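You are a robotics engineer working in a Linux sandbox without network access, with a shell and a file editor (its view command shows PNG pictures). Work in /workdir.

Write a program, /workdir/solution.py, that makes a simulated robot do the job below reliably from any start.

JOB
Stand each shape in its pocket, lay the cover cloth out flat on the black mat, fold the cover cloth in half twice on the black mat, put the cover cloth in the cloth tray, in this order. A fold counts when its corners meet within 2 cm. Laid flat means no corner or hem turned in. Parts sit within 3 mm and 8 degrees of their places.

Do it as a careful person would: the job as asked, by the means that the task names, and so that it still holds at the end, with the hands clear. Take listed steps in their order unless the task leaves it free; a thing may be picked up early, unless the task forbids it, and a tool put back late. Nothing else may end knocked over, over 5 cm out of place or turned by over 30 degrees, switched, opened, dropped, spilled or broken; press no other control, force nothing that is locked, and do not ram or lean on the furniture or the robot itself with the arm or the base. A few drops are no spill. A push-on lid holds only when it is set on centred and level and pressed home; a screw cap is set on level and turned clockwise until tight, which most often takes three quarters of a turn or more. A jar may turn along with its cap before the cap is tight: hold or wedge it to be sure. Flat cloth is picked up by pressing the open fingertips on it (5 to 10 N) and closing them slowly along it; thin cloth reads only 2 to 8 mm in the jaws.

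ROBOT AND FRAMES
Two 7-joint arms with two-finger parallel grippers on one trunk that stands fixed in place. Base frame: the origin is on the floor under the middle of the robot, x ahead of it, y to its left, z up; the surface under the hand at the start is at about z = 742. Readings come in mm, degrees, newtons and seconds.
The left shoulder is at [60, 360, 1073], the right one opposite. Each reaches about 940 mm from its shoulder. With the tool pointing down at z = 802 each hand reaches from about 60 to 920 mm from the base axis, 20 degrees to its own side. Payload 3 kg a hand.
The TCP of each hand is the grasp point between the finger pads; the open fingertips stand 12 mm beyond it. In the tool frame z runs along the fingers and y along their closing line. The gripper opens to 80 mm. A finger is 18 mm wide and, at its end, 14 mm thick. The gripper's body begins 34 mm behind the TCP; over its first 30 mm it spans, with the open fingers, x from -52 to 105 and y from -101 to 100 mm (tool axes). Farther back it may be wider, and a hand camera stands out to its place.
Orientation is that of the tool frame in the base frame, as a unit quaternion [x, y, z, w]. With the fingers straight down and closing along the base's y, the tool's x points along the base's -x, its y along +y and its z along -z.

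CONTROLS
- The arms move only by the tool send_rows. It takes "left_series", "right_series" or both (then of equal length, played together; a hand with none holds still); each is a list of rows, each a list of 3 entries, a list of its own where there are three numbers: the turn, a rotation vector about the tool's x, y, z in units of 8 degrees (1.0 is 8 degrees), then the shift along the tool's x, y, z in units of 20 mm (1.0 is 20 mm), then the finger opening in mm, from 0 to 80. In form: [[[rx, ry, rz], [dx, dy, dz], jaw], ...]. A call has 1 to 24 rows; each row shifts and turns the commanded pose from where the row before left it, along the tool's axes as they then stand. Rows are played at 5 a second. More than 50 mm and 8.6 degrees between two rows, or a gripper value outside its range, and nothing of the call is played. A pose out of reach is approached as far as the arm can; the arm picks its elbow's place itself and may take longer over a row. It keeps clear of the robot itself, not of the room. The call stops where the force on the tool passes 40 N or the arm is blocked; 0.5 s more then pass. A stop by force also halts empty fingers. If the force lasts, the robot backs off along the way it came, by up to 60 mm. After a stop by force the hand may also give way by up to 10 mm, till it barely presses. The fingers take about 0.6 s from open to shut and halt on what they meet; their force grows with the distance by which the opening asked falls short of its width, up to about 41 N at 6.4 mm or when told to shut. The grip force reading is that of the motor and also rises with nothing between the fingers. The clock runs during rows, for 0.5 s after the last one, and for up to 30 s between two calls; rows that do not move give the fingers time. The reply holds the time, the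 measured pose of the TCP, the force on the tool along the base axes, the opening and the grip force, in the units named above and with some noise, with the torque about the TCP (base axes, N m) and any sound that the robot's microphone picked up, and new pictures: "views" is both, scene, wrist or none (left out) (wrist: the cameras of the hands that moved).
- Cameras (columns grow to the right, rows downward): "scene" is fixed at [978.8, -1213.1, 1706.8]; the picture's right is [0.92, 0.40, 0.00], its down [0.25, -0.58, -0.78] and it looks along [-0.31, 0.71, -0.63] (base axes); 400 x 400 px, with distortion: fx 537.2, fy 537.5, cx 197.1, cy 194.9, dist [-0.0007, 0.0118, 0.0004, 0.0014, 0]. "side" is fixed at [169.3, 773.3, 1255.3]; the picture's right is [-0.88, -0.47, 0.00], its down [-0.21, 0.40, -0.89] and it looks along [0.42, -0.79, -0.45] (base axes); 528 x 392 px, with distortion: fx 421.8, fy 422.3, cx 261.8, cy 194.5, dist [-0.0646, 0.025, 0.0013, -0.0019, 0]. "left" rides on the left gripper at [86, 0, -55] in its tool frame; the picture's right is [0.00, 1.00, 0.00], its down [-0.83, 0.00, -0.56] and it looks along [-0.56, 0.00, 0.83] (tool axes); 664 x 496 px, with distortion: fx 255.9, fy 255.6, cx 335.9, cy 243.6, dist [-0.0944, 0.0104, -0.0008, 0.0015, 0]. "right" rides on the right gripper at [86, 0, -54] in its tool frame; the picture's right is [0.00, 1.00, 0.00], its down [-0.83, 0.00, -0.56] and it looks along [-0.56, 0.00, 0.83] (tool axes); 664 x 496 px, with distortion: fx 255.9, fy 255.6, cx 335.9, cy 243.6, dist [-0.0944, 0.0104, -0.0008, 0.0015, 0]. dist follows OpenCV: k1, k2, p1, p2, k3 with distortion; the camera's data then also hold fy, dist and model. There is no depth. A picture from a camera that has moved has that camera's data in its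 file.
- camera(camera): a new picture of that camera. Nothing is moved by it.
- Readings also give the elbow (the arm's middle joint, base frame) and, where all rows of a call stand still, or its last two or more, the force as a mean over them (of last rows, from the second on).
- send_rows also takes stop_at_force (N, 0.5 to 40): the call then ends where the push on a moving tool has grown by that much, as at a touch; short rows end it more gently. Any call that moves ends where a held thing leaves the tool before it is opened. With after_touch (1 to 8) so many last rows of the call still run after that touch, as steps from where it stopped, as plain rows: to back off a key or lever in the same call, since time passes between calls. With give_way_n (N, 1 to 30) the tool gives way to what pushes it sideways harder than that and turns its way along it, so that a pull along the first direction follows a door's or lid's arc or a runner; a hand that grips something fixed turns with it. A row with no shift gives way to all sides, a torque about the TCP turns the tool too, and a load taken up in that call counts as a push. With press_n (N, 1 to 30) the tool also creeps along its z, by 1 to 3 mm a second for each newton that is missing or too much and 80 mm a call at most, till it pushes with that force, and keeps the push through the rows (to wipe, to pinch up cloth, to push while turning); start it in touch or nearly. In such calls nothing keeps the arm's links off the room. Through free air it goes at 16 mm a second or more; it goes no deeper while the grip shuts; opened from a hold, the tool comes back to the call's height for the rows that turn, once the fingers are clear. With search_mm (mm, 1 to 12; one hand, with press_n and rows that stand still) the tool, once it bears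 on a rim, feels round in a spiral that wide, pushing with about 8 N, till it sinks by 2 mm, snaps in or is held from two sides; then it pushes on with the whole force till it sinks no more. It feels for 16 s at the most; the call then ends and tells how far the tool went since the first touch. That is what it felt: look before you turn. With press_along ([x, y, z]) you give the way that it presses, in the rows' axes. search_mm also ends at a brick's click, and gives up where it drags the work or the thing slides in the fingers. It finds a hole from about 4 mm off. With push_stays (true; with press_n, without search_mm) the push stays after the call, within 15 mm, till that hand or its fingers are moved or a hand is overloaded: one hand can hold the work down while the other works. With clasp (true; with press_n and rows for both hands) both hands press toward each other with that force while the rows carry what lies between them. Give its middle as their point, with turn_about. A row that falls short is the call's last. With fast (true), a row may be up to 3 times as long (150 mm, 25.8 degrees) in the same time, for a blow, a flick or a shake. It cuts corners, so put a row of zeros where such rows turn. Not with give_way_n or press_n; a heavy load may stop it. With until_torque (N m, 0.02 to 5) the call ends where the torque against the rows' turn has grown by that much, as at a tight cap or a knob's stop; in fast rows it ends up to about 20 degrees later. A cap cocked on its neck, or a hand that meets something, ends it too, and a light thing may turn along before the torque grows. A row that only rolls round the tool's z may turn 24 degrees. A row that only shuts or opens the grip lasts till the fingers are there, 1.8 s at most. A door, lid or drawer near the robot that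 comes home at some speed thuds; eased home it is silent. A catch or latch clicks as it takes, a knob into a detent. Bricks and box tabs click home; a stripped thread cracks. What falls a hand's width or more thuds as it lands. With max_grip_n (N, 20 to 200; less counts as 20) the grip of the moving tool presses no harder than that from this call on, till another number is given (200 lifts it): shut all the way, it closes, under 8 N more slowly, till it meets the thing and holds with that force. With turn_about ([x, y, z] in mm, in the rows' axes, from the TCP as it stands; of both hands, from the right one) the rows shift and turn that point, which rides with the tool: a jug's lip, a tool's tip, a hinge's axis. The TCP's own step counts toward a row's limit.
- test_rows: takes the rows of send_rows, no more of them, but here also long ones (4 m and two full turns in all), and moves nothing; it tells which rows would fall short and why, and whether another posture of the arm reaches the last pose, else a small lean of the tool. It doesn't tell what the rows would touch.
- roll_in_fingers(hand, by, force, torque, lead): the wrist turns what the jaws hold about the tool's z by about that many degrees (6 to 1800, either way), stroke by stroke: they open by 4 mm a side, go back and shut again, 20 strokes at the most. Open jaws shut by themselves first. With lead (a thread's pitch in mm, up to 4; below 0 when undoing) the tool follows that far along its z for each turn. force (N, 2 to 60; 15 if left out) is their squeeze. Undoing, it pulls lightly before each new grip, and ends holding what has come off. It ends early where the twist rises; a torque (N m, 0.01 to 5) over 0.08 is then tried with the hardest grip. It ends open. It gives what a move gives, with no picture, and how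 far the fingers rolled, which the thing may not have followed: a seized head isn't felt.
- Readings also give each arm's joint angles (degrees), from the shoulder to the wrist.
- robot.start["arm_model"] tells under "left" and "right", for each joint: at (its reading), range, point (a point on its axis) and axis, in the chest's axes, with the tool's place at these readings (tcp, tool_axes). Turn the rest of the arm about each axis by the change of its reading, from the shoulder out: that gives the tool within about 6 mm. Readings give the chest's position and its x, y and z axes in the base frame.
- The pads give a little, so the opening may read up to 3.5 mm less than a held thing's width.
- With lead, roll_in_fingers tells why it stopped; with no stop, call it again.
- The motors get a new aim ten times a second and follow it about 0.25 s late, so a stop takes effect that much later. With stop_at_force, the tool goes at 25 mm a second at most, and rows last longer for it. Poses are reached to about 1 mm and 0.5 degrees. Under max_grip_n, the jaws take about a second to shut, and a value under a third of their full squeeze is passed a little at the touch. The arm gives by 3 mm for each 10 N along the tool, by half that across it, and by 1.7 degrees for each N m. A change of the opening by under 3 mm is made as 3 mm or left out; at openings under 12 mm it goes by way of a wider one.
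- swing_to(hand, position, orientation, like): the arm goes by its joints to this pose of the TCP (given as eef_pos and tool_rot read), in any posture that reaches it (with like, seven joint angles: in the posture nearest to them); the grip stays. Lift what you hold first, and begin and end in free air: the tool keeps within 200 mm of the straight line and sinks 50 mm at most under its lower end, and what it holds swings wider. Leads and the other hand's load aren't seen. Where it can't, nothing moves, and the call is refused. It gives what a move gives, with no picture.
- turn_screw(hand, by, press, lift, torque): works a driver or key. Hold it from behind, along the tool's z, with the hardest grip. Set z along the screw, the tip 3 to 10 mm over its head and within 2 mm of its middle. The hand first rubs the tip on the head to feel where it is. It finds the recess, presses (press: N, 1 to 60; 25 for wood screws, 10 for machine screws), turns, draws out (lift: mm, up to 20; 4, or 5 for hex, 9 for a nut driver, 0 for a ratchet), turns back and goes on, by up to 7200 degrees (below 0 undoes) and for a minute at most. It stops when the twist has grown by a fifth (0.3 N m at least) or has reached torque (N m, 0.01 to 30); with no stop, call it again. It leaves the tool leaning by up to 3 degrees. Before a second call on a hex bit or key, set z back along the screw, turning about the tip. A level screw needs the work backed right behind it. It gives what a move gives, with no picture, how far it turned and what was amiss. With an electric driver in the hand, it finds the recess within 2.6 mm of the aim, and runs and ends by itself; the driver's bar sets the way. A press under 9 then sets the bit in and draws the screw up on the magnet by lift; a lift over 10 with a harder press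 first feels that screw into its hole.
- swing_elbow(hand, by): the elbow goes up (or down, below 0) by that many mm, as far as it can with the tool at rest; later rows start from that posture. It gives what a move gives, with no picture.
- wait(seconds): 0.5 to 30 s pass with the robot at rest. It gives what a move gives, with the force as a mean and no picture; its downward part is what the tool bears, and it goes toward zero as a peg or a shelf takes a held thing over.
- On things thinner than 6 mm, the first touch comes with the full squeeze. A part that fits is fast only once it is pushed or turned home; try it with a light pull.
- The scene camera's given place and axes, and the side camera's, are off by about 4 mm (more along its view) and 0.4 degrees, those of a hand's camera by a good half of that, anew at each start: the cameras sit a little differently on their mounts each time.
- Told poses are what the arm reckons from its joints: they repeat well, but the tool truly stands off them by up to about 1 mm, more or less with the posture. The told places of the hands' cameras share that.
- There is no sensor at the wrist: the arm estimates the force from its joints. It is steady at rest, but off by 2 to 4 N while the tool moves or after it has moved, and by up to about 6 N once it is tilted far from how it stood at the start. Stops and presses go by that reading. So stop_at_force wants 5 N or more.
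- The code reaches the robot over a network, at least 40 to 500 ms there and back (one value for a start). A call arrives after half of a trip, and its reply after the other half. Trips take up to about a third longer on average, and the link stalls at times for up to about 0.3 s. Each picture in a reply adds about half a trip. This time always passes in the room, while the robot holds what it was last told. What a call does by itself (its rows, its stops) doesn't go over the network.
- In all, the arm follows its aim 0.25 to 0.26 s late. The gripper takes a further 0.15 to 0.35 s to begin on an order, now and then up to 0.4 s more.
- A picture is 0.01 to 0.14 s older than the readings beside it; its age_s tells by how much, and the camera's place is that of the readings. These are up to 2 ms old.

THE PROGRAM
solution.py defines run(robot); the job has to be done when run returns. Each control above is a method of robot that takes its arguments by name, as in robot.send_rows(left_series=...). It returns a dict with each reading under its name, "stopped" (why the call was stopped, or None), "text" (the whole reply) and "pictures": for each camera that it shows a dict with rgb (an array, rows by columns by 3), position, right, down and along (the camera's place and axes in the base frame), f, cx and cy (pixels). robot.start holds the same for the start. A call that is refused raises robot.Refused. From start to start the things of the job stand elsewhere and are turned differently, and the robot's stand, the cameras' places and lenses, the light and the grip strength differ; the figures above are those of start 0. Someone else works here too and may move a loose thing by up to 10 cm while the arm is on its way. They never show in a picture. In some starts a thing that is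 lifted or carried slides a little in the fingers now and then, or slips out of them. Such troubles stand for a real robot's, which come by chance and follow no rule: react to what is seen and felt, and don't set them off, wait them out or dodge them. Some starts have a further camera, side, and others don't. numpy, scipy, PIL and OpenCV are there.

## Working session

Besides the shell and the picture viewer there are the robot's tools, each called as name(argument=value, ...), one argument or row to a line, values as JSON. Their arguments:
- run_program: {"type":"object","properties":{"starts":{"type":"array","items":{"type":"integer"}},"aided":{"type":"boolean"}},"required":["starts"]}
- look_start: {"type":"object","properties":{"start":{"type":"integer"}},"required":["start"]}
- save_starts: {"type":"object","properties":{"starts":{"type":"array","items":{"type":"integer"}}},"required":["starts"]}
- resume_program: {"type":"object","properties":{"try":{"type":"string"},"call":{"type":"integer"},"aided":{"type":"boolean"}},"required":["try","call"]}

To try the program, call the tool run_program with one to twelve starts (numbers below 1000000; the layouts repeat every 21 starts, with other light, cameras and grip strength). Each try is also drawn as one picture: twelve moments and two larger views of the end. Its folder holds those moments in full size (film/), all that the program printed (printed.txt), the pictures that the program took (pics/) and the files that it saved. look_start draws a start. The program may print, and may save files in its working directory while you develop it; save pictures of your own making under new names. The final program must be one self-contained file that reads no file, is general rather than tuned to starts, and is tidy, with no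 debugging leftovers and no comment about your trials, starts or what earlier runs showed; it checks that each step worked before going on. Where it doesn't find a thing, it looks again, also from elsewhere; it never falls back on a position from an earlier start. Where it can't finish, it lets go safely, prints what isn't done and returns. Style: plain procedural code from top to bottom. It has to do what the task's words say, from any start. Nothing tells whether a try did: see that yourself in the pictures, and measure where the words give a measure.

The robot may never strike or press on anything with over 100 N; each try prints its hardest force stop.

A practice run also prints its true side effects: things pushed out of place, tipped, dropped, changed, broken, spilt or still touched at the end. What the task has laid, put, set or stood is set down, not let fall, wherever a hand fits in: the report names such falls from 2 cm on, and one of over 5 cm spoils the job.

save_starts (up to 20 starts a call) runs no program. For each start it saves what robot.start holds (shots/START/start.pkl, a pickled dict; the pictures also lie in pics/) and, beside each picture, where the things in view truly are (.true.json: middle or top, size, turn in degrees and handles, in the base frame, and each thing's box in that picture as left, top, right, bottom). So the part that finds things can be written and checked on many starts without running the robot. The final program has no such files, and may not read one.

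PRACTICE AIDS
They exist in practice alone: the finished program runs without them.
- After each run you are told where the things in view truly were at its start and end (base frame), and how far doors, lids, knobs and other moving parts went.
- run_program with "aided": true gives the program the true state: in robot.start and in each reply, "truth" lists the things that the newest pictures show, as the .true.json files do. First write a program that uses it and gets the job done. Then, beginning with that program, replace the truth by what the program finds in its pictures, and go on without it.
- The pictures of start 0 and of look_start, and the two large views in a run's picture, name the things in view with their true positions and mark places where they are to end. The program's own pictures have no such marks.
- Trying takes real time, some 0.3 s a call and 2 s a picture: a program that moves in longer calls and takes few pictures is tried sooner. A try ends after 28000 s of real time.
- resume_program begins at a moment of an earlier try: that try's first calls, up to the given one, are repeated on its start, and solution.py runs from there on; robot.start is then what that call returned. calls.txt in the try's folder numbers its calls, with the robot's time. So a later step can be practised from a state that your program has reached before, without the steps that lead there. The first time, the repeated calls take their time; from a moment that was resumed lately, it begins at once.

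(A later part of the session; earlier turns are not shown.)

```bash
cd /workdir && cat src/z_main.py && sed -n 1,420p src/c_cloth.py
```

```text
# ---------------------------------------------------------------- the job

def run(robot):
    note(robot.start)
    undone = "standing the shapes in their pockets, and all that is to be done with the cloth"
    try:
        study_mat(robot)
        stand_shapes(robot)
        undone = "laying the cloth flat, folding it twice and putting it in the tray"
        put_cloth_away(robot)
        print("The shapes are in their pockets and the folded cloth is in the tray.")
    except (Trouble, robot.Refused) as trouble:
        print(f"Not done: {undone} ({trouble}).")
        log('TROUBLE', traceback.format_exc().replace('\n', ' | ')[-200:])  #D
        hold_still(robot, HANDS, [min(max(map(opening, HANDS)) + 10, 80)])
    for hand in HANDS:
        move(robot, {hand: within_reach(hand, shifted(where(hand), z=1000))})
    log('END')  #D


# ---------------------------------------------------------------- finding the cloth and the tray

CLOTH_SIDE = 374.0
CLOTH_COLOUR = (220, 20, 0.3)
TRAY = rectangle(125, 125)
TRAY_COLOUR = (50, 10, 0.66)
TRAY_RIM = 775.0


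def largest_contour(mask):
    contours = cv2.findContours(mask.astype(np.uint8), cv2.RETR_EXTERNAL, cv2.CHAIN_APPROX_NONE)[0]
    contour = max(contours, key=cv2.contourArea, default=None)
    return contour[:, 0] if contour is not None and cv2.contourArea(contour) > 1500 else None


def lies_over(points, name, outline, margin=0.0):
    return (abs(placed(points - PLACES[name][:2], (0, 0, -PLACES[name][2]))) < outline[0] + margin).all(-1)


def look_down_on(robot, spot):
    travel(robot, "right", within_reach("right", pose(spot + [60, 0], 1000, lean=(-16, 0), jaw=80)))
    return look(robot, "right")


def locate_tray(robot):
    """Looks down on the tray's rim, from other places too if it isn't wholly in view."""
    beside = PLACES["mat"] - [0, MAT_HALF + 180]
    views = [PLACES.get("tray", beside)[:2], beside - [100, 120], beside + [120, 0], beside + [0, 120]]
    for view in views:
        picture = look_down_on(robot, view)
        contour = largest_contour(cv2.morphologyEx(colour_mask(picture, TRAY_COLOUR).astype(np.uint8), cv2.MORPH_OPEN, disc(1)))
        if contour is not None:
            rim = onto_plane(picture, pixel_rays(picture, contour), TRAY_RIM)
            middle, size, yaw = cv2.minAreaRect(rim.astype(np.float32))
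            log('TRAY', np.array(middle), np.array(size), wrap(yaw, 90) - 90, truth('cloth tray').get('top'), truth('cloth tray').get('yaw'))  #D
            if abs(np.array(size) - 2 * TRAY[0]).max() < 16:
                PLACES["tray"] = np.array([*middle, wrap(yaw, 90) - 90])
                return
    raise Trouble("the tray is not to be seen")


def cloth_share(picture):
    """How much of each pixel the cloth covers, whether it is in shade or has a sheen."""
    inside = colour_mask(picture, CLOTH_COLOUR) & (picture["free"] > 0)
    if not inside.any():
        return np.zeros_like(picture["grey"])
    blueness = cv2.GaussianBlur(picture["colour"] @ np.float32([-0.5, -0.5, 1]), (0, 0), 0.7)
    purity = blueness / (picture["grey"] + 10)
    share = np.maximum(1.2 * blueness / np.median(blueness[inside]), 0.9 * purity / np.median(purity[inside]))
    share *= 1 - cv2.dilate(shape_pixels(picture, ("slab", "oval")), disc(2))
    return cv2.morphologyEx(np.clip(share, 0, 1), cv2.MORPH_CLOSE, disc(3))


def cloth_outline(pictures, z, around):
    """Points 2 mm apart, counter-clockwise round what the cloth covers at this height in all the pictures."""
    grid = floor_grid(around - 350, around + 350, 1.0, z)
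    seen, bare = np.zeros((2, *grid.shape[:2]), np.float32)
    for picture in pictures:
        share = cloth_share(picture)
        seen = np.maximum(seen, sample(picture, share * picture["free"], grid))
        bare = np.maximum(bare, sample(picture, (1 - share) * picture["free"], grid))
    covered = cv2.GaussianBlur(np.minimum(seen, 1 - bare), (0, 0), 1.0)
    contour = largest_contour((covered > 0.45) & ~lies_over(grid[..., :2], "board", BOARD))
    if contour is None:
        raise Trouble("the cloth is not to be seen")
    outline = grid[contour[:, 1], contour[:, 0], :2]
    return ring_points(outline, int(cv2.arcLength(contour, True) / 2))


def find_table_edge(pictures):
    """The x at which the light table ends, between the mat and the robot."""
    grid = floor_grid(PLACES["mat"] - [MAT_HALF + 200, 250], PLACES["mat"] - [MAT_HALF, -250], 2.0, TABLE_Z)
    greens = [sample(picture, picture["colour"][..., 1] * picture["free"], grid) for picture in pictures]
    profile = np.median(np.max([green / max(np.percentile(green, 99), 1) for green in greens], 0), 1)
    return float(grid[np.argmax(profile > 0.75 * profile.max()), 0, 0])


def true_cloth():  #D
    c = truth('cover cloth')  #D
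    return c and ([[int(v) for v in k] for k in c['own_corners']], c['lies_open'], c['top_z'])  #D
def true_spread():  #D
    c = np.array(truth('cover cloth').get('own_corners', [[0, 0, 0]]), float)  #D
    return int(np.linalg.norm(c[:, None] - c, axis=2).max()), (c[1:] - c[0]).astype(int).tolist()  #D
def view_cloth(robot):
    """The cloth's outline on the mat, as both hands see it from two places each."""
    pictures = []
    for offset, yaw in (((-110, 150), -55), ((50, 160), -105)):
        views = {hand: within_reach(hand, pose(PLACES["mat"] + np.array(offset) * [1, SIDE[hand]], 1010, yaw * SIDE[hand], jaw=80))
                 for hand in HANDS}
        go(robot, views)
        for hand in HANDS:
            straighten_arm(robot, hand)
        pictures += [look(robot, hand) for hand in HANDS]
    log('VIEW', true_cloth())  #D
    if "table edge" not in PLACES:
        PLACES["table edge"] = find_table_edge(pictures)
        log('EDGE', PLACES['table edge'])  #D
    return cloth_outline(pictures, MAT_Z + 3, PLACES["mat"])


def find_tips(outline):
    """Where the outline juts out: the place, the way inward, and how much it looks like a corner of the cloth."""
    angles, inward = [], 0
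    for reach in (9, 22):
        before, after = ((np.roll(outline, way * reach, 0) - outline) @ [1, 1j] for way in (1, -1))
        angles.append(np.angle(before / after, deg=True) % 360)
        inward = inward + toward(np.angle(after, deg=True) + angles[-1] / 2)
    sharpest = np.min([np.roll(angles[0], shift) for shift in range(-10, 11)], 0)
    flaws = [np.maximum(angle - 95, (80 - angle) / 3).clip(0) for angle in angles]
    return [(outline[k], unit(inward[k]), -flaws[0][k] - flaws[1][k] / 3)
            for k in np.flatnonzero((angles[0] == sharpest) & (angles[0] < 165))]


def fit_corners(outline):
    """The four-sided figure that fits an outline, and by how much each strays from the other at worst."""
    middle, size, yaw = cv2.minAreaRect(outline.astype(np.float32))
    corners = placed(rectangle(size[0] / 2, size[1] / 2), np.array([*middle, yaw]))
    for _ in range(3):
        normals = side_normals(corners)
        nearest = (outline @ normals.T - (corners * normals).sum(1)).argmax(1)
        lines = []
        for side in range(4):
            points = np.vstack([outline[nearest == side], corners[[side, (side + 1) % 4]]])
            dx, dy, x, y = cv2.fitLine(points.astype(np.float32), cv2.DIST_HUBER, 0, 0.01, 0.01)[:, 0]
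            lines.append(np.array([dy, -dx, y * dx - x * dy], float))
        crossings = np.cross(np.roll(lines, 1, 0), lines)
        corners = crossings[:, :2] / crossings[:, 2:]
    figure = corners.astype(np.float32)
    strays = [abs(cv2.pointPolygonTest(figure, tuple(point), True)) for point in outline]
    strays += [np.linalg.norm(outline - corner, axis=1).min() for corner in corners]
    return np.roll(corners, -int(corners.sum(1).argmax()), 0), float(max(strays))


def side_lengths(corners):
    return np.linalg.norm(np.roll(corners, -1, 0) - corners, axis=1)


# ---------------------------------------------------------------- handling the cloth with both hands

AHEAD = np.array([1.0, 0.0])
PINCH_Z = MAT_Z + 17
LAY_Z = MAT_Z + 24
LOOSE_Z = MAT_Z + 45
HAND_BODY = np.array([(0, 95, -34), (0, -95, -34), (105, 25, -36), (105, -25, -36), (-52, 0, -34), (50, 50, -34),
                      (50, -50, -34), *((0, y, -10) for y in range(-32, 33, 16))])


def headroom(target):
    """How far the gripper's body stays above the table, the tray's rim and the shapes in the board."""
    points = HAND_BODY @ tool_axes(target).T + target[:3]
    floor = np.where(lies_over(points[:, :2], "board", BOARD, 12), SHAPE_TOPS, MAT_Z)
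    floor[lies_over(points[:, :2], "tray", TRAY, 12) & ~lies_over(points[:, :2], "tray", TRAY, -16)] = TRAY_RIM
    return float((points[:, 2] - floor).min())


def pair(middle, z, facing, gap, jaw=np.nan, held=None):
    """Poses in which the hands face each other, the left one along that heading.

    They tilt and lean as far as it takes to keep the wrists apart, to reach, and to stay clear of what stands about;
    down on the mat only so that both fingertips stay level. They keep the tilts of the held poses where they can.
    """
    room = gap - 180 - 135 * abs(toward(facing)[0])
    most_tilt = float(np.clip(room / 6, -27 if z > 850 else -20, 24))
    tilts = sorted({min(tilt, most_tilt) for tilt in range(-20, 25, 4)}, key=abs)
    leans = sorted(range(-40, 31, 5), key=abs) if z > PINCH_Z else [0]
    poses = {}
    for hand in HANDS:
        yaw = facing + 90 - 90 * SIDE[hand]
        inward, spot = toward(yaw), middle - gap / 2 * toward(yaw)
        slants = [lean * outward(hand, spot) - tilt * inward for lean in leans for tilt in tilts]
        if held:
            slants = [lean * toward(facing + 90) + (held[hand][4:6] @ toward(held[hand][3])) * inward for lean in leans] + slants
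        options = [pose(spot, z, yaw, slant, jaw) for slant in slants]
        poses[hand] = next((option for option in options if leeway(hand, option) > 10), None)
        if poses[hand] is None:
            poses[hand] = max(options, key=lambda option: leeway(hand, option))
    return poses


def leeway(hand, target):
    """The least of the margins that a pose has, in reach and in headroom. An arm that presses should not be folded tight."""
    spare = spare_reach(hand, target)
    return min(spare, (495 - spare) / (1 if target[2] > PINCH_Z else 10), headroom(target))


def pair_fits(poses):
    return all(leeway(hand, target) > 5 for hand, target in poses.items())


def drawn_in(middle, way, z, facing, gap):
    """The middle of a pair of hands, moved along the way as far as it takes for them to fit."""
    spots = [middle + along * way for along in range(0, 150, 5)]
    return next((spot for spot in spots if pair_fits(pair(spot, z, facing, gap))), middle)


def pair_now():
    return pair_at(where("left")[:2], where("right")[:2])


def in_step(pairs):
    return {hand: [poses[hand] for poses in pairs] for hand in HANDS}


def wheel(robot, middle, z, facing, gap, jaw=np.nan, step=45.0):
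    """Takes the hands to a new pair of poses, turning them round each other."""
    from_middle, from_facing, from_gap = pair_now()
    states = np.linspace([*from_middle, where("left")[2], from_facing, from_gap], [*middle, z, facing, gap],
                         int(abs(facing - from_facing) / 30) + 2)
    go(robot, in_step([pair(state[:2], *state[2:], jaw) for state in states[1:]]), step)


def press(robot, targets, jaw, force):
    """Sets the fingertips on the cloth."""
    go(robot, {hand: [shifted(target, z=PINCH_Z + height, jaw=jaw) for height in (45, 15, 4, 0)] for hand, target in targets.items()})
    hold_still(robot, targets, [jaw] * 5, press_n=force)


def slide(robot, path, jaw, force):
    """Slides the cloth along under the right hand's open fingertips."""
    travel(robot, "right", shifted(path[0], z=830, jaw=jaw))
    press(robot, {"right": path[0]}, jaw, force)
    move(robot, {"right": [shifted(target, z=where("right")[2]) for target in path[1:]]}, step=11, press_n=force)
    go(robot, {"right": shifted(where("right"), z=850)})


def gather(robot, hands, width, force):
    """Closes the pressing fingertips slowly along the cloth, down to this width."""
    for _ in range(4):
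        widest = max(map(opening, hands))
        if widest > width + 6:
            hold_still(robot, hands, np.linspace(widest, width, round((widest - width) / 4.5) + 2), press_n=force)


def bite_firmly(robot, hands):
    for hand in list(hands) * 2:
        if READINGS[hand + "_grip_force"] < 12:
            hold_still(robot, [hand], [opening(hand) + 3.5, 0])


def pinch(robot, targets, width, force):
    """Presses the open fingertips on the cloth and closes them along it. A hand that gets nothing tries again, wider."""
    missing = targets
    for jaw in (width, width + 8, width + 16):
        press(robot, missing, jaw, force)
        gather(robot, missing, 12, force)
        hold_still(robot, missing, [0], press_n=3, max_grip_n=30)
        bite_firmly(robot, missing)
        log('PINCHED', [opening(h) for h in targets], true_cloth())  #D
        missing = {hand: target for hand, target in targets.items() if not holds_cloth(hand)}
        if not missing:
            break
    check_hold(targets)


def pinch_doubled(robot, targets):
    """Pinches the cloth's fold with the right hand and its two hems with the left.

    The hems are only gathered until both stand up as one ridge. The fingers then rise off them to close on it.
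    """
    pinch(robot, {"right": targets["right"]}, 46, 9)
    press(robot, {"left": targets["left"]}, 58, 7)
    gather(robot, ["left"], 38, 7)
    if DEV.get('looks'): look(robot, 'left')  #D
    log('GATHERED', true_cloth())  #D
    low = shifted(where("left"), up=1.5)
    go(robot, {"left": shifted(low, up=9)})
    hold_still(robot, ["left"], [28, 20, 16, 16])
    for height in DEV.get('lifts', (0,)):
        go(robot, {"left": low}, step=4)
        hold_still(robot, ["left"], [12, 0])
        bite_firmly(robot, ["left"])
        if DEV.get('looks'): look(robot, 'left')  #D
        log('PINCHED', [opening(h) for h in targets], true_cloth())  #D
        if height:
            go(robot, {"left": shifted(low, up=height)}, step=6)
            hold_still(robot, ["left"], [14])
            if DEV.get('looks'): look(robot, 'left')  #D
            log('GATHERED', true_cloth())  #D
    check_hold(HANDS)


def holds_cloth(hand):
    return ASKED_JAW.get(hand) == 0 and 0.9 < opening(hand) < 18


def check_hold(hands):
    if not all(holds_cloth(hand) for hand in hands):
        raise Trouble("the cloth is not in the fingers")


def pair_at(left, right):
    """The middle, the facing and the gap of hands at these two spots."""
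    return (left + right) / 2, wrap(heading(right - left) + 90) - 90, norm(right - left)


def hover_over(robot, spots):
    """Brings the hands over two spots, and gives the poses in which they are to pinch there."""
    middle, facing, gap = pair_at(*spots)
    wheel(robot, middle, 880, facing, gap, 41)
    return pair(middle, PINCH_Z - 3, facing, gap)


def release(robot, hands, width, away):
    """Opens the fingers a little and draws them off over the cloth's edge."""
    hold_still(robot, hands, [width])
    move(robot, {hand: [shifted(where(hand), share * away, z=LAY_Z + 8) for share in (0.25, 1)] for hand in hands}, step=15)
    go(robot, {hand: within_reach(hand, shifted(where(hand), z=880)) for hand in hands})


def swing_down(robot, end, way, gap, hanging):
    """Swings the hanging cloth out, then trails it back along the way while sinking, so that it lands stretched out."""
    z = MAT_Z + hanging + 22
    turn = drawn_in(end - 362 * way, way, z, -90, gap)
    far = pair(turn, z, -90, gap)
    go(robot, {hand: shifted(far[hand], 196 * way) for hand in HANDS}, step=25)
    note(robot.wait(seconds=1.5))
    check_hold(HANDS)
    last = drawn_in(end, -way, LOOSE_Z, -90, gap)
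    log('SWING', turn, last, end, gap, true_cloth())  #D
    go(robot, in_step([far, pair(last, LOOSE_Z, -90, gap)]), step=49.5)


# ---------------------------------------------------------------- laying the cloth flat

CORNER_GAP = CLOTH_SIDE - 28        # between the hands, when they hold the two ends of a hem


def cloth_home():
    """Where the middle of the flat cloth is to be: amid the mat, unless the board reaches over that."""
    board, square = placed(BOARD, PLACES["board"]), rectangle(CLOTH_SIDE / 2, CLOTH_SIDE / 2)
    spots = [PLACES["mat"] + shift for shift in itertools.product(range(-24, 25, 4), repeat=2)]
    return max(spots, key=lambda spot: min(gap_between(spot + square, board), 25) - norm(spot - PLACES["mat"]) / 4)


def choose_hem(outline, bite, tried, sideways):
    """Spots for the left and the right hand, at the two tips that are likeliest to be the ends of one hem.

    Tips where the fingers have just been count less. Also tells whether the cloth lies beyond them.
    """
    choices = []
    for left, right in itertools.permutations(find_tips(outline), 2):
        _, facing, length = pair_at(left[0], right[0])
        axes = toward(np.array([facing, facing + 90]))
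        spots = [tip + np.clip(axes @ inward * [15, 1.4 * bite], -bite, bite) @ axes for tip, inward, _ in (left, right)]
        if length < 135 or abs(facing + 90) > 100 or min(spots[0][0], spots[1][0]) < PLACES["table edge"] + 38:
            continue
        across = (outline - left[0]) @ axes[1]
        merit = left[2] + right[2] + min(length, CLOTH_SIDE) / 5 - min(max(length - CLOTH_SIDE - 12, 0), 50)
        merit -= min(across.max(), -across.min(), 80) / 2 + (left[0][0] + right[0][0]) / 20
        merit -= 25 * sum(norm(spot - old) < 60 for spot in spots for old in tried) ** 2
        if spread(outline) > 0.7 and length > 280:
            merit += 100 * (abs(facing + 90) > 40) if sideways else 50 * (abs(facing + 90) < 30 and across.mean() > 0)
        merit -= 20 * (facing > -35)
        choices.append((merit, spots, across.mean() > 0))
    for merit, spots, beyond in sorted(choices, key=lambda choice: -choice[0]):
        middle, facing, gap = pair_at(*spots)
        if pair_fits(pair(middle, PINCH_Z - 3, facing, gap)):
            log('CHOSE', merit, spots, beyond)  #D
            return spots, beyond
    return None, False


def trail_out(robot, outline):
    """Takes the cloth with one hand where that is easiest, and draws it out across the mat."""
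    options = []
    for hand, (tip, inward, _), depth in itertools.product(HANDS, find_tips(outline), (22, 50, 80)):
        grip = pose(tip + depth * inward, PINCH_Z - 3, easy_yaw(hand, tip) + wrap(heading(inward) - easy_yaw(hand, tip), 180))
        if grip[0] > PLACES["table edge"] + 38 and cv2.pointPolygonTest(outline.astype(np.float32), tuple(grip[:2]), True) > 8:
            options.append((min(leeway(hand, grip), 12) - depth / 30 + 2 * np.random.rand(), hand, grip))
    if not options:
        raise Trouble("the cloth offers no hold")
    _, hand, grip = max(options)
    log('TRAIL', hand, grip)  #D
    stand_aside(robot, OTHER[hand])
    travel(robot, hand, shifted(grip, z=880, jaw=40))
    pinch(robot, {hand: grip}, 40, 9)
    put_cloth_down(robot)


def stretch(robot):
    """Lifts the cloth off the mat and parts the hands till it is taut. Gives the gap at which it just hangs straight."""
    middle, facing, gap = pair_now()
    wheel(robot, drawn_in(middle, -AHEAD, 880, facing, gap), 880, facing, gap, step=30)
    middle = np.array([min(PLACES["mat"][0], 600), PLACES["mat"][1]])
    wheel(robot, middle, 1130, -90, gap, step=35)
    check_hold(HANDS)
    move(robot, pair(middle, 1130, -90, CLOTH_SIDE * np.sqrt(2)), step=20, stop_at_force=5)
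    gap = pair_now()[2] - 7
    log('STRETCHED', gap)  #D
    go(robot, pair(middle, 1130, -90, gap))
    check_hold(HANDS)
    return gap


def draw_onto_mat(robot):
    """Slides the spread cloth to its place with the fingertips near its far hem, and gives its outline there."""
    inset = 28
    goal = cloth_home() + (CLOTH_SIDE / 2 - inset - 8) * AHEAD
    for _ in range(4):
        outline = view_cloth(robot)
        (far_left, _, _, far_right), stray = fit_corners(outline)
        yaw = heading(far_left - far_right) + 90
        spot = (far_left + far_right) / 2 + inset * toward(yaw)
        log('FLAT? draw', side_lengths(fit_corners(outline)[0]), stray, goal - spot)  #D
        if stray > 40 or abs(yaw - 180) > 20 or spot[0] > goal[0] - 12:
            return outline
        tilt = next((tilt for tilt in range(0, 30, 2) if spare_reach("right", pose(goal, PINCH_Z, 180, (tilt, 0))) > 10), 30)
        travel(robot, "left", shifted(where("left"), (-150, 150)))
        slide(robot, [pose(spot, PINCH_Z, yaw, -tilt * toward(yaw)), pose(goal, PINCH_Z, 180, (tilt, 0))], 70, 11)
    return view_cloth(robot)


def put_cloth_down(robot):
    """Lets go of the cloth and clears the mat of the hands. If the cloth is still held, one hand trails it across the mat."""
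    idle, carrier = sorted(HANDS, key=lambda hand: (holds_cloth(hand), where(hand)[0]))
    for hand in (idle, carrier):
        if hand == carrier and holds_cloth(hand):
            way = unit([-0.6, SIDE[hand]])
```

```bash
cd /workdir && sed -n 420,630p src/c_cloth.py
```

```text
            way = unit([-0.6, SIDE[hand]])
            move(robot, {hand: [within_reach(hand, pose(PLACES["mat"] + along * way, z, -90 * SIDE[hand]))
                                for along, z in ((-130, 1150), (130, LOOSE_Z))]}, step=35)
        hold_still(robot, [hand], [50])
        move(robot, {hand: within_reach(hand, shifted(where(hand), z=max(where(hand)[2], 880))) for hand in HANDS})
        stand_aside(robot, hand)


def spread(outline):
    """The share of the whole cloth's area that an outline holds."""
    return cv2.contourArea(outline.astype(np.float32)) / CLOTH_SIDE ** 2


def lies_flat(outline, slack):
    corners, stray = fit_corners(outline)
    log('FLAT?', corners, side_lengths(corners), stray, int(1000 * spread(outline)))  #D
    return stray < 13 + slack and spread(outline) > 0.962 and abs(outline - PLACES["mat"]).max() < MAT_HALF


def lay_flat(robot):
    """Spreads the cloth by two tips, over and over, until it lies on the mat as a full square, and gives its corners.

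    Laid away from the robot, it offers the corners of its free edge. Held by those, it is laid toward the robot
    with the pinched hem over the table's edge, where that falls open, and is then drawn back onto the mat.
    """
    homeward, misses, tried = False, 0, []
    for count in range(24):
        try:
            outline = draw_onto_mat(robot) if homeward else view_cloth(robot)
            if lies_flat(outline, max(count - 10, 0) / 2):
                return fit_corners(outline)[0]
            bite = 27 if spread(outline) < 0.62 else 46
            spots, beyond = choose_hem(outline, bite, tried, misses % 4 == 3)
            fresh, homeward, misses = not homeward, False, misses + (spread(outline) > 0.7)
            if spots is None:
                trail_out(robot, outline)
                continue
            tried += spots
            pinch(robot, hover_over(robot, spots), 41, 10)
            gap = stretch(robot)
            if abs(gap - CORNER_GAP) < 9:
                homeward, misses = fresh and beyond and spread(outline) > 0.55, 0
            end = np.array([PLACES["table edge"] - 14 if homeward else max(PLACES["mat"][0] + 145, 730), cloth_home()[1]])
            swing_down(robot, end, -AHEAD if homeward else AHEAD, gap, CLOTH_SIDE - bite)
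            hold_still(robot, HANDS, [40])
            tried = [where(hand)[:2] for hand in HANDS]
            go(robot, {hand: within_reach(hand, shifted(where(hand), z=850)) for hand in HANDS})
        except Trouble as trouble:
            print("Starting over with the cloth:", trouble)
            log('TROUBLE', trouble)  #D
            homeward = False
            put_cloth_down(robot)
    raise Trouble("the cloth does not lie flat")


# ---------------------------------------------------------------- folding the cloth and putting it away

def folded_corners(outline, length, width):
    """The corners of the folded cloth, which has to be a neat oblong of this size."""
    corners, stray = fit_corners(outline)
    log('FLAT?', int(width), corners, side_lengths(corners), stray)  #D
    excess = side_lengths(corners) - [length, width] * 2
    if stray > 15 or excess.max() > 15 or excess.min() < -30:
        raise Trouble("the fold is not neat")
    return corners


def fold(robot, corners, doubled):
    """Folds the cloth's far half and near half together, and gives its new corners.

    The hands lift the middle, lower both halves beyond the table's edge and draw them up over it onto the mat, which
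    lays them neatly on each other.
    """
    far_left, near_left, near_right, far_right = corners
    left, right = (far_left + near_left) / 2, (far_right + near_right) / 2
    across = unit(right - left)
    spots = [left + 11 * across, right - 11 * across]
    if doubled:
        pinch_doubled(robot, hover_over(robot, spots))
    else:
        pinch(robot, hover_over(robot, spots), 46, 10)
    held = {hand: where(hand) for hand in HANDS}
    middle, facing, gap = pair_at(spots[0], spots[1] + across)
    edge, y = PLACES["table edge"], middle[1] if doubled else min(middle[1], PLACES["mat"][1] - 15)
    stops = [(edge - 35, 955), (edge - 35, 900), (edge - 35, 810), (edge + 10, 785), (edge + 60, 772), (PLACES["mat"][0] + 10, 768)]
    path = [pair(np.array([x, y]), z, -90, gap, held=held) for x, z in stops]
    go(robot, in_step([pair(middle, z, facing, gap, held=held) for z in (830, 955)] + path[:1]), step=22)
    note(robot.wait(seconds=1.0))
    log('HANG', true_cloth(), READINGS['left_wrist_force'])  #D
    check_hold(HANDS)
    go(robot, in_step(path[1:]), step=20)
    check_hold(HANDS)
    release(robot, HANDS, 32, (46 if doubled else 36) * AHEAD)
    return folded_corners(view_cloth(robot), CLOTH_SIDE / 2, CLOTH_SIDE / 2 if doubled else CLOTH_SIDE)


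def check_corners_meet(robot, corner, middle, within):
    """Looks closely at where the cloth's four corners lie on each other: they show as teeth if they are apart."""
    way = heading(corner - middle)
    yaw = wrist_yaw("right", way, corner)
    stand_aside(robot, "left")
    travel(robot, "right", within_reach("right", pose(corner - 60 * toward(way) + 50 * toward(yaw), 830, yaw, jaw=80)))
    outline = cloth_outline([look(robot, "right")], MAT_Z + 4, corner)
    outline = outline[np.linalg.norm(outline - corner, axis=1) < 50]
    if len(outline) < 20:
        raise Trouble("the corners are not where they were seen")
    first, last = (outline[np.argmax(outline @ toward(way + turn))] for turn in (-31, 31))
    log('MEET', norm(first - last), first, last, true_spread())  #D
    if norm(first - last) > within:
        raise Trouble("the corners do not meet")


def turn_strip(robot, corners):
    """Gives the once-folded cloth a quarter turn, and gives its new corners.

    It is towed round by one half and then by the other, since a half that is pushed would ruck.
    """
    middle, yaw = corners.mean(0), heading(corners[0] - corners[3])
    stand_aside(robot, "left")
    for end, last_yaw in ((1, 37), (-1, -2)):
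        arm = end * np.array([125, 30])
        pivot = placed(-arm, (*middle, yaw))
        slide(robot, [pose(placed(arm + [50 * end, 0], (*pivot, angle)), PINCH_Z, angle + 90)
                      for angle in np.linspace(yaw, last_yaw, 4)], 80, 8)
        middle, yaw = placed(arm, (*pivot, last_yaw)), last_yaw
        log('TOWED', middle, true_cloth())  #D
    return folded_corners(view_cloth(robot), CLOTH_SIDE, CLOTH_SIDE / 2)


def plan_carry():
    """Where the folded cloth's middle is to lie, and the heading along which it is drawn into the tray from there.

    That is as near to one of the tray's diagonals as the room on the table allows.
    """
    tray, plans = PLACES["tray"], []
    for side, angle in itertools.product((-1, 1), range(20, 43, 2)):
        goal, way = placed((84, 74 * side), tray), tray[2] + side * angle
        spot = goal - (250 / toward(angle)[0] + 118) * toward(way)
        xs = placed(132 * CIRCLE[::6], np.append(spot, way))[:, 0]
        excess = max(PLACES["table edge"] - 20 - xs.min(), xs.max() - PLACES["mat"][0] - MAT_HALF - 25,
                     15 - spare_reach("right", pose(spot, PINCH_Z)), 0)
        plans.append((angle - excess / 2, side, angle, spot, way, goal))
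    log('CARRY', max(plans))  #D
    return max(plans)[3:]


def carry_to_tray(robot, corners):
    """Takes the folded cloth from both sides of the corner where its folds meet, and draws it over the rim into the tray."""
    locate_tray(robot)
    tray = PLACES["tray"]
    spot, way, goal = plan_carry()
    yaw = heading(corners[0] - corners[3])
    slide(robot, [pose(corners.mean(0), PINCH_Z, yaw), pose(spot, PINCH_Z, yaw + wrap(way - heading(corners[3] - corners[1])))], 80, 8)
    outline = view_cloth(robot)
    corners = folded_corners(outline, CLOTH_SIDE / 2, CLOTH_SIDE / 2)
    diagonal = unit(corners[np.argmax(corners @ toward(way))] - corners.mean(0))
    spot = outline[np.argmax(outline @ diagonal)] - 14 * diagonal
    yaw = 30 + wrap(heading(diagonal) - 30, 180)
    travel(robot, "right", pose(spot, 850, yaw, jaw=56))
    pinch(robot, {"right": pose(spot, PINCH_Z, yaw)}, 56, 6)
    if DEV.get('looks'): look(robot, 'right')  #D
    path = [pose(spot, 775, yaw), pose(spot + 25 * diagonal, 797, yaw)]
    yaw += wrap(heading(goal - tray[:2]) - yaw, 180)
    path += [pose(tray[:2] + share * (goal - tray[:2]), z, yaw) for share, z in ((-0.1, 795), (0.5, 782), (1, LAY_Z + 2))]
    go(robot, {"right": path}, step=15)
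    check_hold(["right"])
    hold_still(robot, ["right"], [22, 22])
    go(robot, {"right": shifted(where("right"), z=850)}, step=15)
    outline = cloth_outline([look_down_on(robot, tray[:2])], MAT_Z + 7, tray[:2])
    log('INTRAY', true_cloth(), int(1000 * spread(outline)))  #D
    if not lies_over(outline, "tray", TRAY).all() or spread(outline) < 0.2:
        raise Trouble("the cloth does not lie neatly in the tray")
    check_corners_meet(robot, outline[np.argmax(np.linalg.norm(outline - goal, axis=1))], goal, 16)


def fetch_cloth(robot):
    """Brings the cloth back onto the mat if it lies in the tray."""
    for _ in range(4):
        picture = look_down_on(robot, PLACES["tray"][:2])
        floor = at_height(placed(floor_grid(-TRAY[0], TRAY[0], 5.0, 0)[..., :2], PLACES["tray"]), MAT_Z + 7)
        if sample(picture, colour_mask(picture, CLOTH_COLOUR), floor).mean() < 0.1:
            return
        trail_out(robot, cloth_outline([picture], MAT_Z + 7, PLACES["tray"][:2]))


def put_cloth_away(robot):
    """Lays the cloth flat, folds it twice and puts it in the tray; from the beginning again if a step goes amiss."""
    locate_tray(robot)
    for attempt in range(6):
        try:
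            if attempt:
                put_cloth_down(robot)
                fetch_cloth(robot)
            corners = lay_flat(robot)
            corners = fold(robot, corners, doubled=False)
            corners = turn_strip(robot, corners)
            corners = fold(robot, corners, doubled=True)
            check_corners_meet(robot, corners[1], corners[3], 14)
            carry_to_tray(robot, corners)
            return
        except Trouble as trouble:
            print("Starting over with the cloth:", trouble)
            log('TROUBLE', trouble)  #D
    put_cloth_down(robot)
    raise Trouble("the cloth is not neatly folded in the tray")
```

```bash
cd /workdir && sed -n 1,370p src/b_shapes.py
```

```text
# ---------------------------------------------------------------- finding the board and the shapes

BOARD = rectangle(124, 62)
BOARD_TOP = 760.0
POCKET_FLOOR = 746.0
POCKET_PLAY = 2.0
SHAPE_TOPS = 797.0
UPRIGHT_REACH = 782.0       # from the shoulder, with the fingers straight down
CIRCLE = toward(np.arange(0, 360, 15))
CENTRED = set()             # the shapes that were seen from close by to stand in the middle of their pockets
TAKEN = []                  # a shape's name for each time that it was reached for

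# Outlines lie as they do in the board. A shape looks the same after a turn by its period. Grips are the headings along
# which fingers may close, and sides are those that face down when it has fallen over.
SHAPES = {
    "square": dict(outline=rectangle(14, 14), height=45, colour=(8, 8, 0.55),
                   pocket=(-93, 31), period=90, grips=(0,), sides=(0,)),
    "thick cylinder": dict(outline=20 * CIRCLE, height=36, colour=(225, 18, 0.55),
                           pocket=(-31, 31), period=15, grips=(0,), sides=(0,)),
    "hexagon": dict(outline=19 * CIRCLE[::4], height=42, colour=(47, 10, 0.66),
                    pocket=(31, 31), period=60, grips=(90,), sides=(90,)),
    "triangle": dict(outline=22 * CIRCLE[6::8], height=40, colour=(114, 28, 0.55),
                     pocket=(93, 31), period=120, grips=(90,), sides=(270,)),
    "thin cylinder": dict(outline=12 * CIRCLE, height=50, colour=(25, 8, 0.68),
                          pocket=(-93, -31), period=15, grips=(0,), sides=(0,)),
    "slab": dict(outline=rectangle(9, 22), height=36, colour=(299, 25, 0.5),
                 pocket=(-31, -31), period=180, grips=(0, 90), sides=(0, 90)),
    "diamond": dict(outline=CIRCLE[::6] * [14, 23], height=40, colour=(342, 18, 0.36),
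                    pocket=(31, -31), period=180, grips=(31.3, -31.3), sides=(31.3,)),
    "oval": dict(outline=CIRCLE * [13.5, 22], height=38, colour=(181, 18, 0.55),
                 pocket=(93, -31), period=180, grips=(0,), sides=(0,)),
}


def pocket_place(name, board):
    return np.append(placed(SHAPES[name]["pocket"], board), board[2])


def is_round(name):
    return SHAPES[name]["period"] < 30


def board_edges():
    """Points on the rims of the board and its pockets, with normals that point to the lighter side."""
    points, normals = along_sides(BOARD, 8)
    for shape in SHAPES.values():
        rim, out = along_sides(shape["outline"], 6)
        points = np.vstack([points, rim + POCKET_PLAY * out + shape["pocket"]])
        normals = np.vstack([normals, out])
    return points, normals


def shape_pixels(picture, names=SHAPES):
    coloured = np.any([colour_mask(picture, SHAPES[name]["colour"]) for name in names], 0)
    return cv2.morphologyEx(coloured.astype(np.uint8), cv2.MORPH_OPEN, disc(2))


def fit_board(picture, board):
    """Draws a guess of the board's place onto the edges in view. Also gives the share of them that fit.

    The board may be propped up by the mat; how much higher it seems is noted in the picture.
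    """
    points, normals = board_edges()
    on_rim = (abs(points) >= BOARD[0]).any(1)
    plain = picture["free"] * (1 - shape_pixels(picture))
    yellowness = 20 + picture["colour"] @ [0.5, 0.5, -0.8]
    guess = np.append(board, 0.0)
    for search in (8, 5, 3, 2):
        ways, arms = placed(normals, (0, 0, guess[2])), placed(points, (0, 0, guess[2]))
        slants = ((arms + guess[:2] - picture["position"][:2]) * ways).sum(1) / (picture["position"][2] - BOARD_TOP)
        wall_shows = (slants < 0) == on_rim
        offsets = np.arange(-search - 2, search + 2.1, 0.5)
        probes = at_height(placed(points[:, None] + normals[:, None] * offsets[:, None], guess), BOARD_TOP + guess[3])
        probes[on_rim & wall_shows, :, 2] += TABLE_Z - BOARD_TOP
        shade = np.where(on_rim[:, None], sample(picture, yellowness, probes), sample(picture, picture["grey"], probes))
        shade = cv2.GaussianBlur(shade, (5, 1), 1.0)
        step = shade[:, 6:-2] - shade[:, 2:-6]
        found, strength = peak_offsets(np.where(on_rim[:, None], abs(step), step), offsets[4:-4])
        in_view = sample(picture, plain, probes).min(1) > 0.5
        good = in_view & (strength > 0.07 * shade.mean(1) + 1) & (abs(found) < search - 0.3)
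        levers = np.column_stack([ways, np.radians(arms[:, 0] * ways[:, 1] - arms[:, 1] * ways[:, 0]), slants])
        change = np.zeros(4)
        for _ in range(5):
            weights = good * np.where(wall_shows, 0.5, 1) / np.hypot(1, (found - levers @ change) / (search / 5))
            weighted = levers.T * (weights / (1 + slants ** 2)) ** 2
            change = np.linalg.solve(weighted @ levers + 0.2 * np.eye(4), weighted @ found - [0, 0, 0, 0.2 * guess[3]])
        guess += change
    picture["board rise"] = guess[3]
    DEV['dz'] = guess[3]  #D
    return guess[:3], float((good & (abs(found - levers @ change) < 1.2)).sum() / (in_view.sum() + 15))


def locate_board(picture):
    """Searches a picture for eight pockets, each either dark or filled by its own shape."""
    cell = 3.0
    grid = floor_grid((250, -150), (1120, 650), cell, BOARD_TOP)
    grey = cv2.medianBlur(sample(picture, np.where(picture["free"], picture["grey"], 255), grid), 3)
    grey[grey == 0] = 255
    covered = cv2.dilate(sample(picture, shape_pixels(picture), grid), disc(1)) > 0.5
    filled = cv2.morphologyEx(grey * ~covered, cv2.MORPH_CLOSE, disc(9))
    dark = (grey < 0.75 * filled) & (filled < 0.55 * np.percentile(picture["grey"], 85)) & ~covered
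    signs = []
    for shape in SHAPES.values():
        top = at_height(grid[..., :2], POCKET_FLOOR + shape["height"] - 8)
        sign = np.maximum(dark, 1.5 * sample(picture, colour_mask(picture, shape["colour"]), top))
        signs.append(cv2.GaussianBlur(sign, (0, 0), 2.5) - cv2.GaussianBlur(sign, (0, 0), 9))
    guesses = []
    for yaw in range(0, 360, 4):
        score = 0
        for name, sign in zip(SHAPES, signs):
            row, column = pocket_place(name, (0, 0, yaw))[:2] / cell
            score = score + cv2.warpAffine(sign, np.array([[1, 0, -column], [0, 1, -row]]), sign.shape[::-1])
        guesses.append((score.max(), *grid[np.unravel_index(score.argmax(), score.shape)][:2], yaw))
    best = max(guesses)
    flipped = max(guess for guess in guesses if abs(wrap(guess[3] - best[3])) > 160)
    fits = [(fit_board(picture, guess[1:]), guess[0]) for guess in (best, flipped)]
    return max(fits, key=lambda fit: fit[0][1] + fit[1] / 8)[0]


def body(name, side=None):
    """A shape's corners above the middle of its foot, standing or else lying on the side that faces that heading."""
    shape = SHAPES[name]
    corners = np.vstack([at_height(shape["outline"], 0), at_height(shape["outline"], shape["height"])])
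    if side is None:
        return corners
    down, across = corners[:, :2] @ toward(side), corners[:, :2] @ toward(side + 90)
    return np.column_stack([corners[:, 2] - shape["height"] / 2, across, down.max() - down])


def sharpest_edge(picture, ring):
    """Moves each point of a ring of pixels in or out to where the colour changes fastest."""
    normals, offsets = side_normals(ring), np.arange(-3.5, 3.6, 0.5)
    probes = (ring[:, None] + normals[:, None] * offsets[:, None]).astype(np.float32)
    colours = cv2.remap(picture["colour"], probes[..., 0], probes[..., 1], cv2.INTER_LINEAR)
    colours -= 0.75 * colours.mean(2, keepdims=True)
    change = np.linalg.norm(colours[:, 2:] - colours[:, :-2], axis=2)
    return ring + normals * peak_offsets(change, offsets[1:-1])[0][:, None]


def blobs(picture, name):
    """Patches of a shape's colour: the area of each, the rays to points round it, and whether nothing hides its edge there."""
    mask = cv2.morphologyEx(colour_mask(picture, SHAPES[name]["colour"]).astype(np.uint8), cv2.MORPH_OPEN, disc(1))
    hidden = cv2.dilate(shape_pixels(picture, SHAPES.keys() - {name}), disc(4)) | (picture["free"] == 0)
    _, labels, stats, _ = cv2.connectedComponentsWithStats(mask)
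    found = []
    for label in 1 + np.flatnonzero(stats[1:, cv2.CC_STAT_AREA] > 140):
        patch = np.argwhere(labels == label)[:, ::-1]
        pixels = ring_points(hull(patch), 48)
        columns, rows = np.round(pixels).astype(int).T
        rays = pixel_rays(picture, sharpest_edge(picture, pixels))
        found.append(dict(middle=rays.mean(0), area=len(patch) / picture["f"] ** 2, rays=rays, sure=hidden[rows, columns] == 0))
    return found


def outline_misfit(picture, blob, corners):
    """By how many mm the outline of these corners passes the patch, at each point round it."""
    outline = hull(to_rays(picture, corners))
    normals = side_normals(outline)
    misfit = ((outline * normals).sum(1) - blob["rays"] @ normals.T).min(1)
    misfit *= depth_at(picture, blob["middle"], corners[:, 2].mean())
    return np.where(blob["sure"] | (misfit < 0), misfit, 0.05 * misfit)


def resting_misfit(place, picture, blob, corners, rim):
    """The misfit of a body at a place; below a pocket's rim it shows only through the opening."""
    corners = np.column_stack([placed(corners[:, :2], place), corners[:, 2]])
    misfit = outline_misfit(picture, blob, corners)
    if rim is None:
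        return misfit
    return np.minimum(misfit, outline_misfit(picture, blob, np.vstack([corners[corners[:, 2] > BOARD_TOP], rim])))


def fit_resting(picture, blob, name, foot, side, yaws, rim=None):
    """The reading of a patch as a shape that rests in the given way."""
    corners = body(name, side) + [0, 0, foot]
    z = (corners[:, 2].max() + (foot if rim is None else BOARD_TOP)) / 2
    middle = onto_plane(picture, blob["middle"], z)
    guesses = [[*middle, yaws[0]]]
    for yaw in yaws:
        rays = to_rays(picture, np.column_stack([placed(corners[:, :2], (*middle, yaw)), corners[:, 2]]))
        guesses.append([*(2 * middle - onto_plane(picture, ring_points(hull(rays), 24).mean(0), z)), yaw])
    args = (picture, blob, corners, rim)
    guesses.sort(key=lambda place: norm(resting_misfit(place, *args)))
    fits = [least_squares(resting_misfit, guess, args=args, loss="soft_l1", max_nfev=15)
            for guess in guesses[:2 if side is None else 4]]
    best = min(fits, key=lambda fit: fit.cost)
    misfit = np.sqrt(2 * best.cost / max(blob["sure"].sum(), 1)) + 2 * (1 - blob["sure"].mean()) ** 2
    return dict(place=best.x, misfit=float(misfit), foot=foot, side=side, seated=rim is not None)


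def pocket_rim(name):
    outline = SHAPES[name]["outline"]
    after = side_normals(outline)
    before = np.roll(after, 1, 0)
    return outline + POCKET_PLAY * (before + after) / (1 + (before * after).sum(1, keepdims=True))


def footings(picture, blob, name):
    """The heights at which the shape that makes a patch might rest: on the table, the board or another shape."""
    low, high = (onto_plane(picture, blob["middle"], z) for z in (BOARD_TOP + 5, SHAPE_TOPS + 5))
    feet = [MAT_Z if abs(low - PLACES["mat"]).max() < MAT_HALF else TABLE_Z]
    if gap_between(placed(BOARD, PLACES["board"]), low + CIRCLE) < 8:
        feet.append(BOARD_TOP)
    if any(gap_between(outline, high + CIRCLE) < 5 for outline in obstacles_for(name)):
        feet += [SHAPE_TOPS - 15, SHAPE_TOPS - 5]
    return feet


def read_blob(picture, blob, name):
    """The likeliest reading of a patch: the shape in its pocket, standing elsewhere or, failing those, lying."""
    shape, pocket = SHAPES[name], pocket_place(name, PLACES["board"])
    middle = onto_plane(picture, blob["middle"], BOARD_TOP + 5)
    readings = []
    if norm(middle - pocket[:2]) < 30:
        rise = float(np.clip(picture.get("board rise", 0), -2, 3))
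        rim = at_height(placed(pocket_rim(name), pocket), BOARD_TOP + rise)
        seated = fit_resting(picture, blob, name, POCKET_FLOOR + rise, None, [pocket[2]], rim)
        offset = (seated["place"] - pocket)[:2]
        excess = max(norm(offset) - POCKET_PLAY - 1, 0)
        seated["place"][:2] -= excess * unit(offset)
        readings.append((seated["misfit"] - 0.6 + (excess / 8) ** 2, seated))
    for side, foot in itertools.product((None, *shape["sides"]), footings(picture, blob, name)):
        doubt = 0.3 * (side is not None) + 0.4 * (foot > BOARD_TOP)
        if not any(score < 0.3 + doubt for score, _ in readings):
            reading = fit_resting(picture, blob, name, foot, side, range(0, shape["period"] if side is None else 360, 15))
            readings.append((reading["misfit"] + doubt, reading))
    return min(readings, key=lambda pair: pair[0])[1]


def find_shape(picture, name):
    """Where a shape is and how it rests, with the misfit of that reading; None if it isn't seen.

    On the board or against it a shape may lean, so a poorer fit will do there. A small patch counts as a poor fit.
    """
    readings = []
    for blob in blobs(picture, name):
        x, y = onto_plane(picture, blob["middle"], BOARD_TOP)
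        depth = depth_at(picture, blob["middle"], BOARD_TOP)
        if 20 < np.ptp(blob["rays"] @ CIRCLE.T, axis=0).max() * depth < 110 and 200 < x < 1100 and -350 < y < 680:
            reading = read_blob(picture, blob, name)
            reading["misfit"] += max(2 - blob["area"] * depth ** 2 / 350, 0)
            at_board = gap_between(placed(BOARD, PLACES["board"]), reading["place"][:2] + 25 * CIRCLE) < 0
            if reading["misfit"] < (4.0 if at_board else 2.5):
                readings.append(reading)
    return min(readings, key=lambda reading: reading["misfit"], default=None)


def true_shape(name):  #D
    t = next((t for t in READINGS.get('truth') or [] if name[:6] in t['name']), {})  #D
    if t and name == 'triangle': t = dict(t, centre=(np.append(-5.5 * toward(t['yaw'] + 90), 0) + t['centre']).round(1).tolist())  #D
    return [t.get(k) for k in ('centre', 'yaw', 'tilt', 'foot_top_z')]  #D
def true_miss(name):  #D
    t, s = truth('shape board'), true_shape(name)  #D
    if not t or not s[0]: return None  #D
    m = np.array([*s[0][:2], s[1]]) - pocket_place(name, np.array([*t['centre'][:2], t['yaw']]))  #D
    return np.array([*m[:2], wrap(m[2], SHAPES[name]['period']), s[2], s[3][0]])  #D
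def survey(robot):
    """Finds the board and the shapes, looking from further places as long as one is missing or in doubt."""
    stand_aside(robot, "right")
    edge = PLACES["mat"][1] + MAT_HALF
    views = [PLACES.get("board", np.array([720, edge + 170]))[:2] - [20, 0]]
    views += [(x, edge + y) for x, y in ((520, 180), (390, 230), (620, 370), (560, 0), (790, 230), (370, 0))]
    pictures, boards = [], []
    for view in views:
        travel(robot, "left", within_reach("left", pose(view, 970, jaw=80)))
        straighten_arm(robot, "left")
        pictures.append(look(robot, "left"))
        boards.append(locate_board(pictures[-1]))
        board, share = max(boards, key=lambda fit: fit[1])
        log('BOARD', boards[-1], truth('shape board').get('centre'), truth('shape board').get('yaw'))  #D
        if share < 0.52:
            continue
        board_seen(board)
        for name in SHAPES:
            readings = filter(None, (find_shape(picture, name) for picture in pictures))
            PLACES[name] = min(readings, key=lambda reading: reading["misfit"], default=None)
        if all(PLACES[name] and PLACES[name]["misfit"] < 1 + 0.6 * PLACES[name]["seated"] for name in SHAPES):
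            break
    if share < 0.52:
        raise Trouble("the board is not to be seen")
    for name in SHAPES: log('SHAPE', name, PLACES[name], true_shape(name))  #D
    things = [PLACES.get("table", mat_outline()), placed(BOARD, board)] + [footprint(name) for name in loose_shapes()]
    PLACES["table"] = hull(np.vstack(things))


def board_seen(board):
    """Notes the board's place. If it has shifted without being dragged, it now belongs where it was put."""
    home = PLACES.setdefault("board home", board)
    before = PLACES.get("board", board)
    if norm((board - before)[:2]) > (45 if PLACES.pop("board unsure", False) else 20):
        PLACES["board home"] = home + board - before
        log('BOARD JUMP', before, board)  #D
    PLACES["board"] = board


def track_board(picture):
    board, share = fit_board(picture, PLACES["board"])
    log('BOARD', board, '%.2f' % share, truth('shape board').get('centre'), truth('shape board').get('yaw'))  #D
    if share < 0.45:
        raise Trouble("the board is not where it was seen")
    PLACES["board"] = board
    return board


def footprint(name):
    shape = PLACES[name]
    place = pocket_place(name, PLACES["board"]) if shape["seated"] else shape["place"]
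    return placed(hull(body(name, shape["side"])[:, :2]), place)


def stands(name):
    return bool(PLACES[name]) and PLACES[name]["side"] is None


def seated_shapes():
    return [name for name in SHAPES if PLACES.get(name) and PLACES[name]["seated"]]


def loose_shapes():
    return [name for name in SHAPES if PLACES.get(name) and not PLACES[name]["seated"]]


def obstacles_for(name):
    return [placed(BOARD, PLACES["board"])] + [footprint(other) for other in SHAPES if other != name and PLACES.get(other)]


def free_spot(name, room=40, keep_out=()):
    """A place beside the mat with room round it, close to the shape and amid things seen to stand on the table."""
    obstacles, table = obstacles_for(name) + list(keep_out), PLACES["table"].astype(np.float32)
    merits = []
    for spot in floor_grid((300, PLACES["mat"][1] + MAT_HALF + 30), (800, 560), 15.0, 0)[..., :2].reshape(-1, 2):
        if cv2.pointPolygonTest(table, tuple(spot), True) > 10 and 350 < norm(spot - shoulder("left")[:2]) < 680:
            gap = min(gap_between(spot + 24 * CIRCLE[::3], outline) for outline in obstacles)
            merits.append((min(gap, room) - norm(spot - PLACES[name]["place"][:2]) / 25, *spot))
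    if not merits:
        raise Trouble(f"there is no room to put the {name} down")
    return np.array(max(merits)[1:])


# ---------------------------------------------------------------- handling the shapes

GRIP_DEPTH = 5.0            # of the grasp point under a shape's top
CARRY_Z = 850.0


def grip_span(name, closing):
    """A shape's width along a heading of its own, and the middle of that width."""
    extent = SHAPES[name]["outline"] @ toward(closing)
    return np.ptp(extent), toward(closing) * (extent.max() + extent.min()) / 2


def tilted_pose(spot, z, yaw, tilt, jaw=np.nan):
    """A pose of the left hand, tilted about its closing line; a tilt above zero lifts the camera."""
    middle = easy_yaw("left", spot)
    return pose(spot, z, middle + wrap(yaw - middle), -tilt * toward(yaw), jaw)


def grip_pose(name, place, foot, grip, jaw=np.nan):
    """A grip is a closing heading on the shape, the side (90 or -90) that the camera faces, and a tilt."""
    closing, facing, tilt = grip
    spot = placed(grip_span(name, closing)[1], place)
    return tilted_pose(spot, foot + SHAPES[name]["height"] - GRIP_DEPTH, place[2] + closing + facing, tilt, jaw)


def hand_merit(name, target, width):
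    """Mostly the room that the fingers have, less for a wrist turned far, a tilt or an arm folded tight."""
    twist = abs(target[3] - easy_yaw("left", target))
    spare = spare_reach("left", shifted(target, z=CARRY_Z))
```

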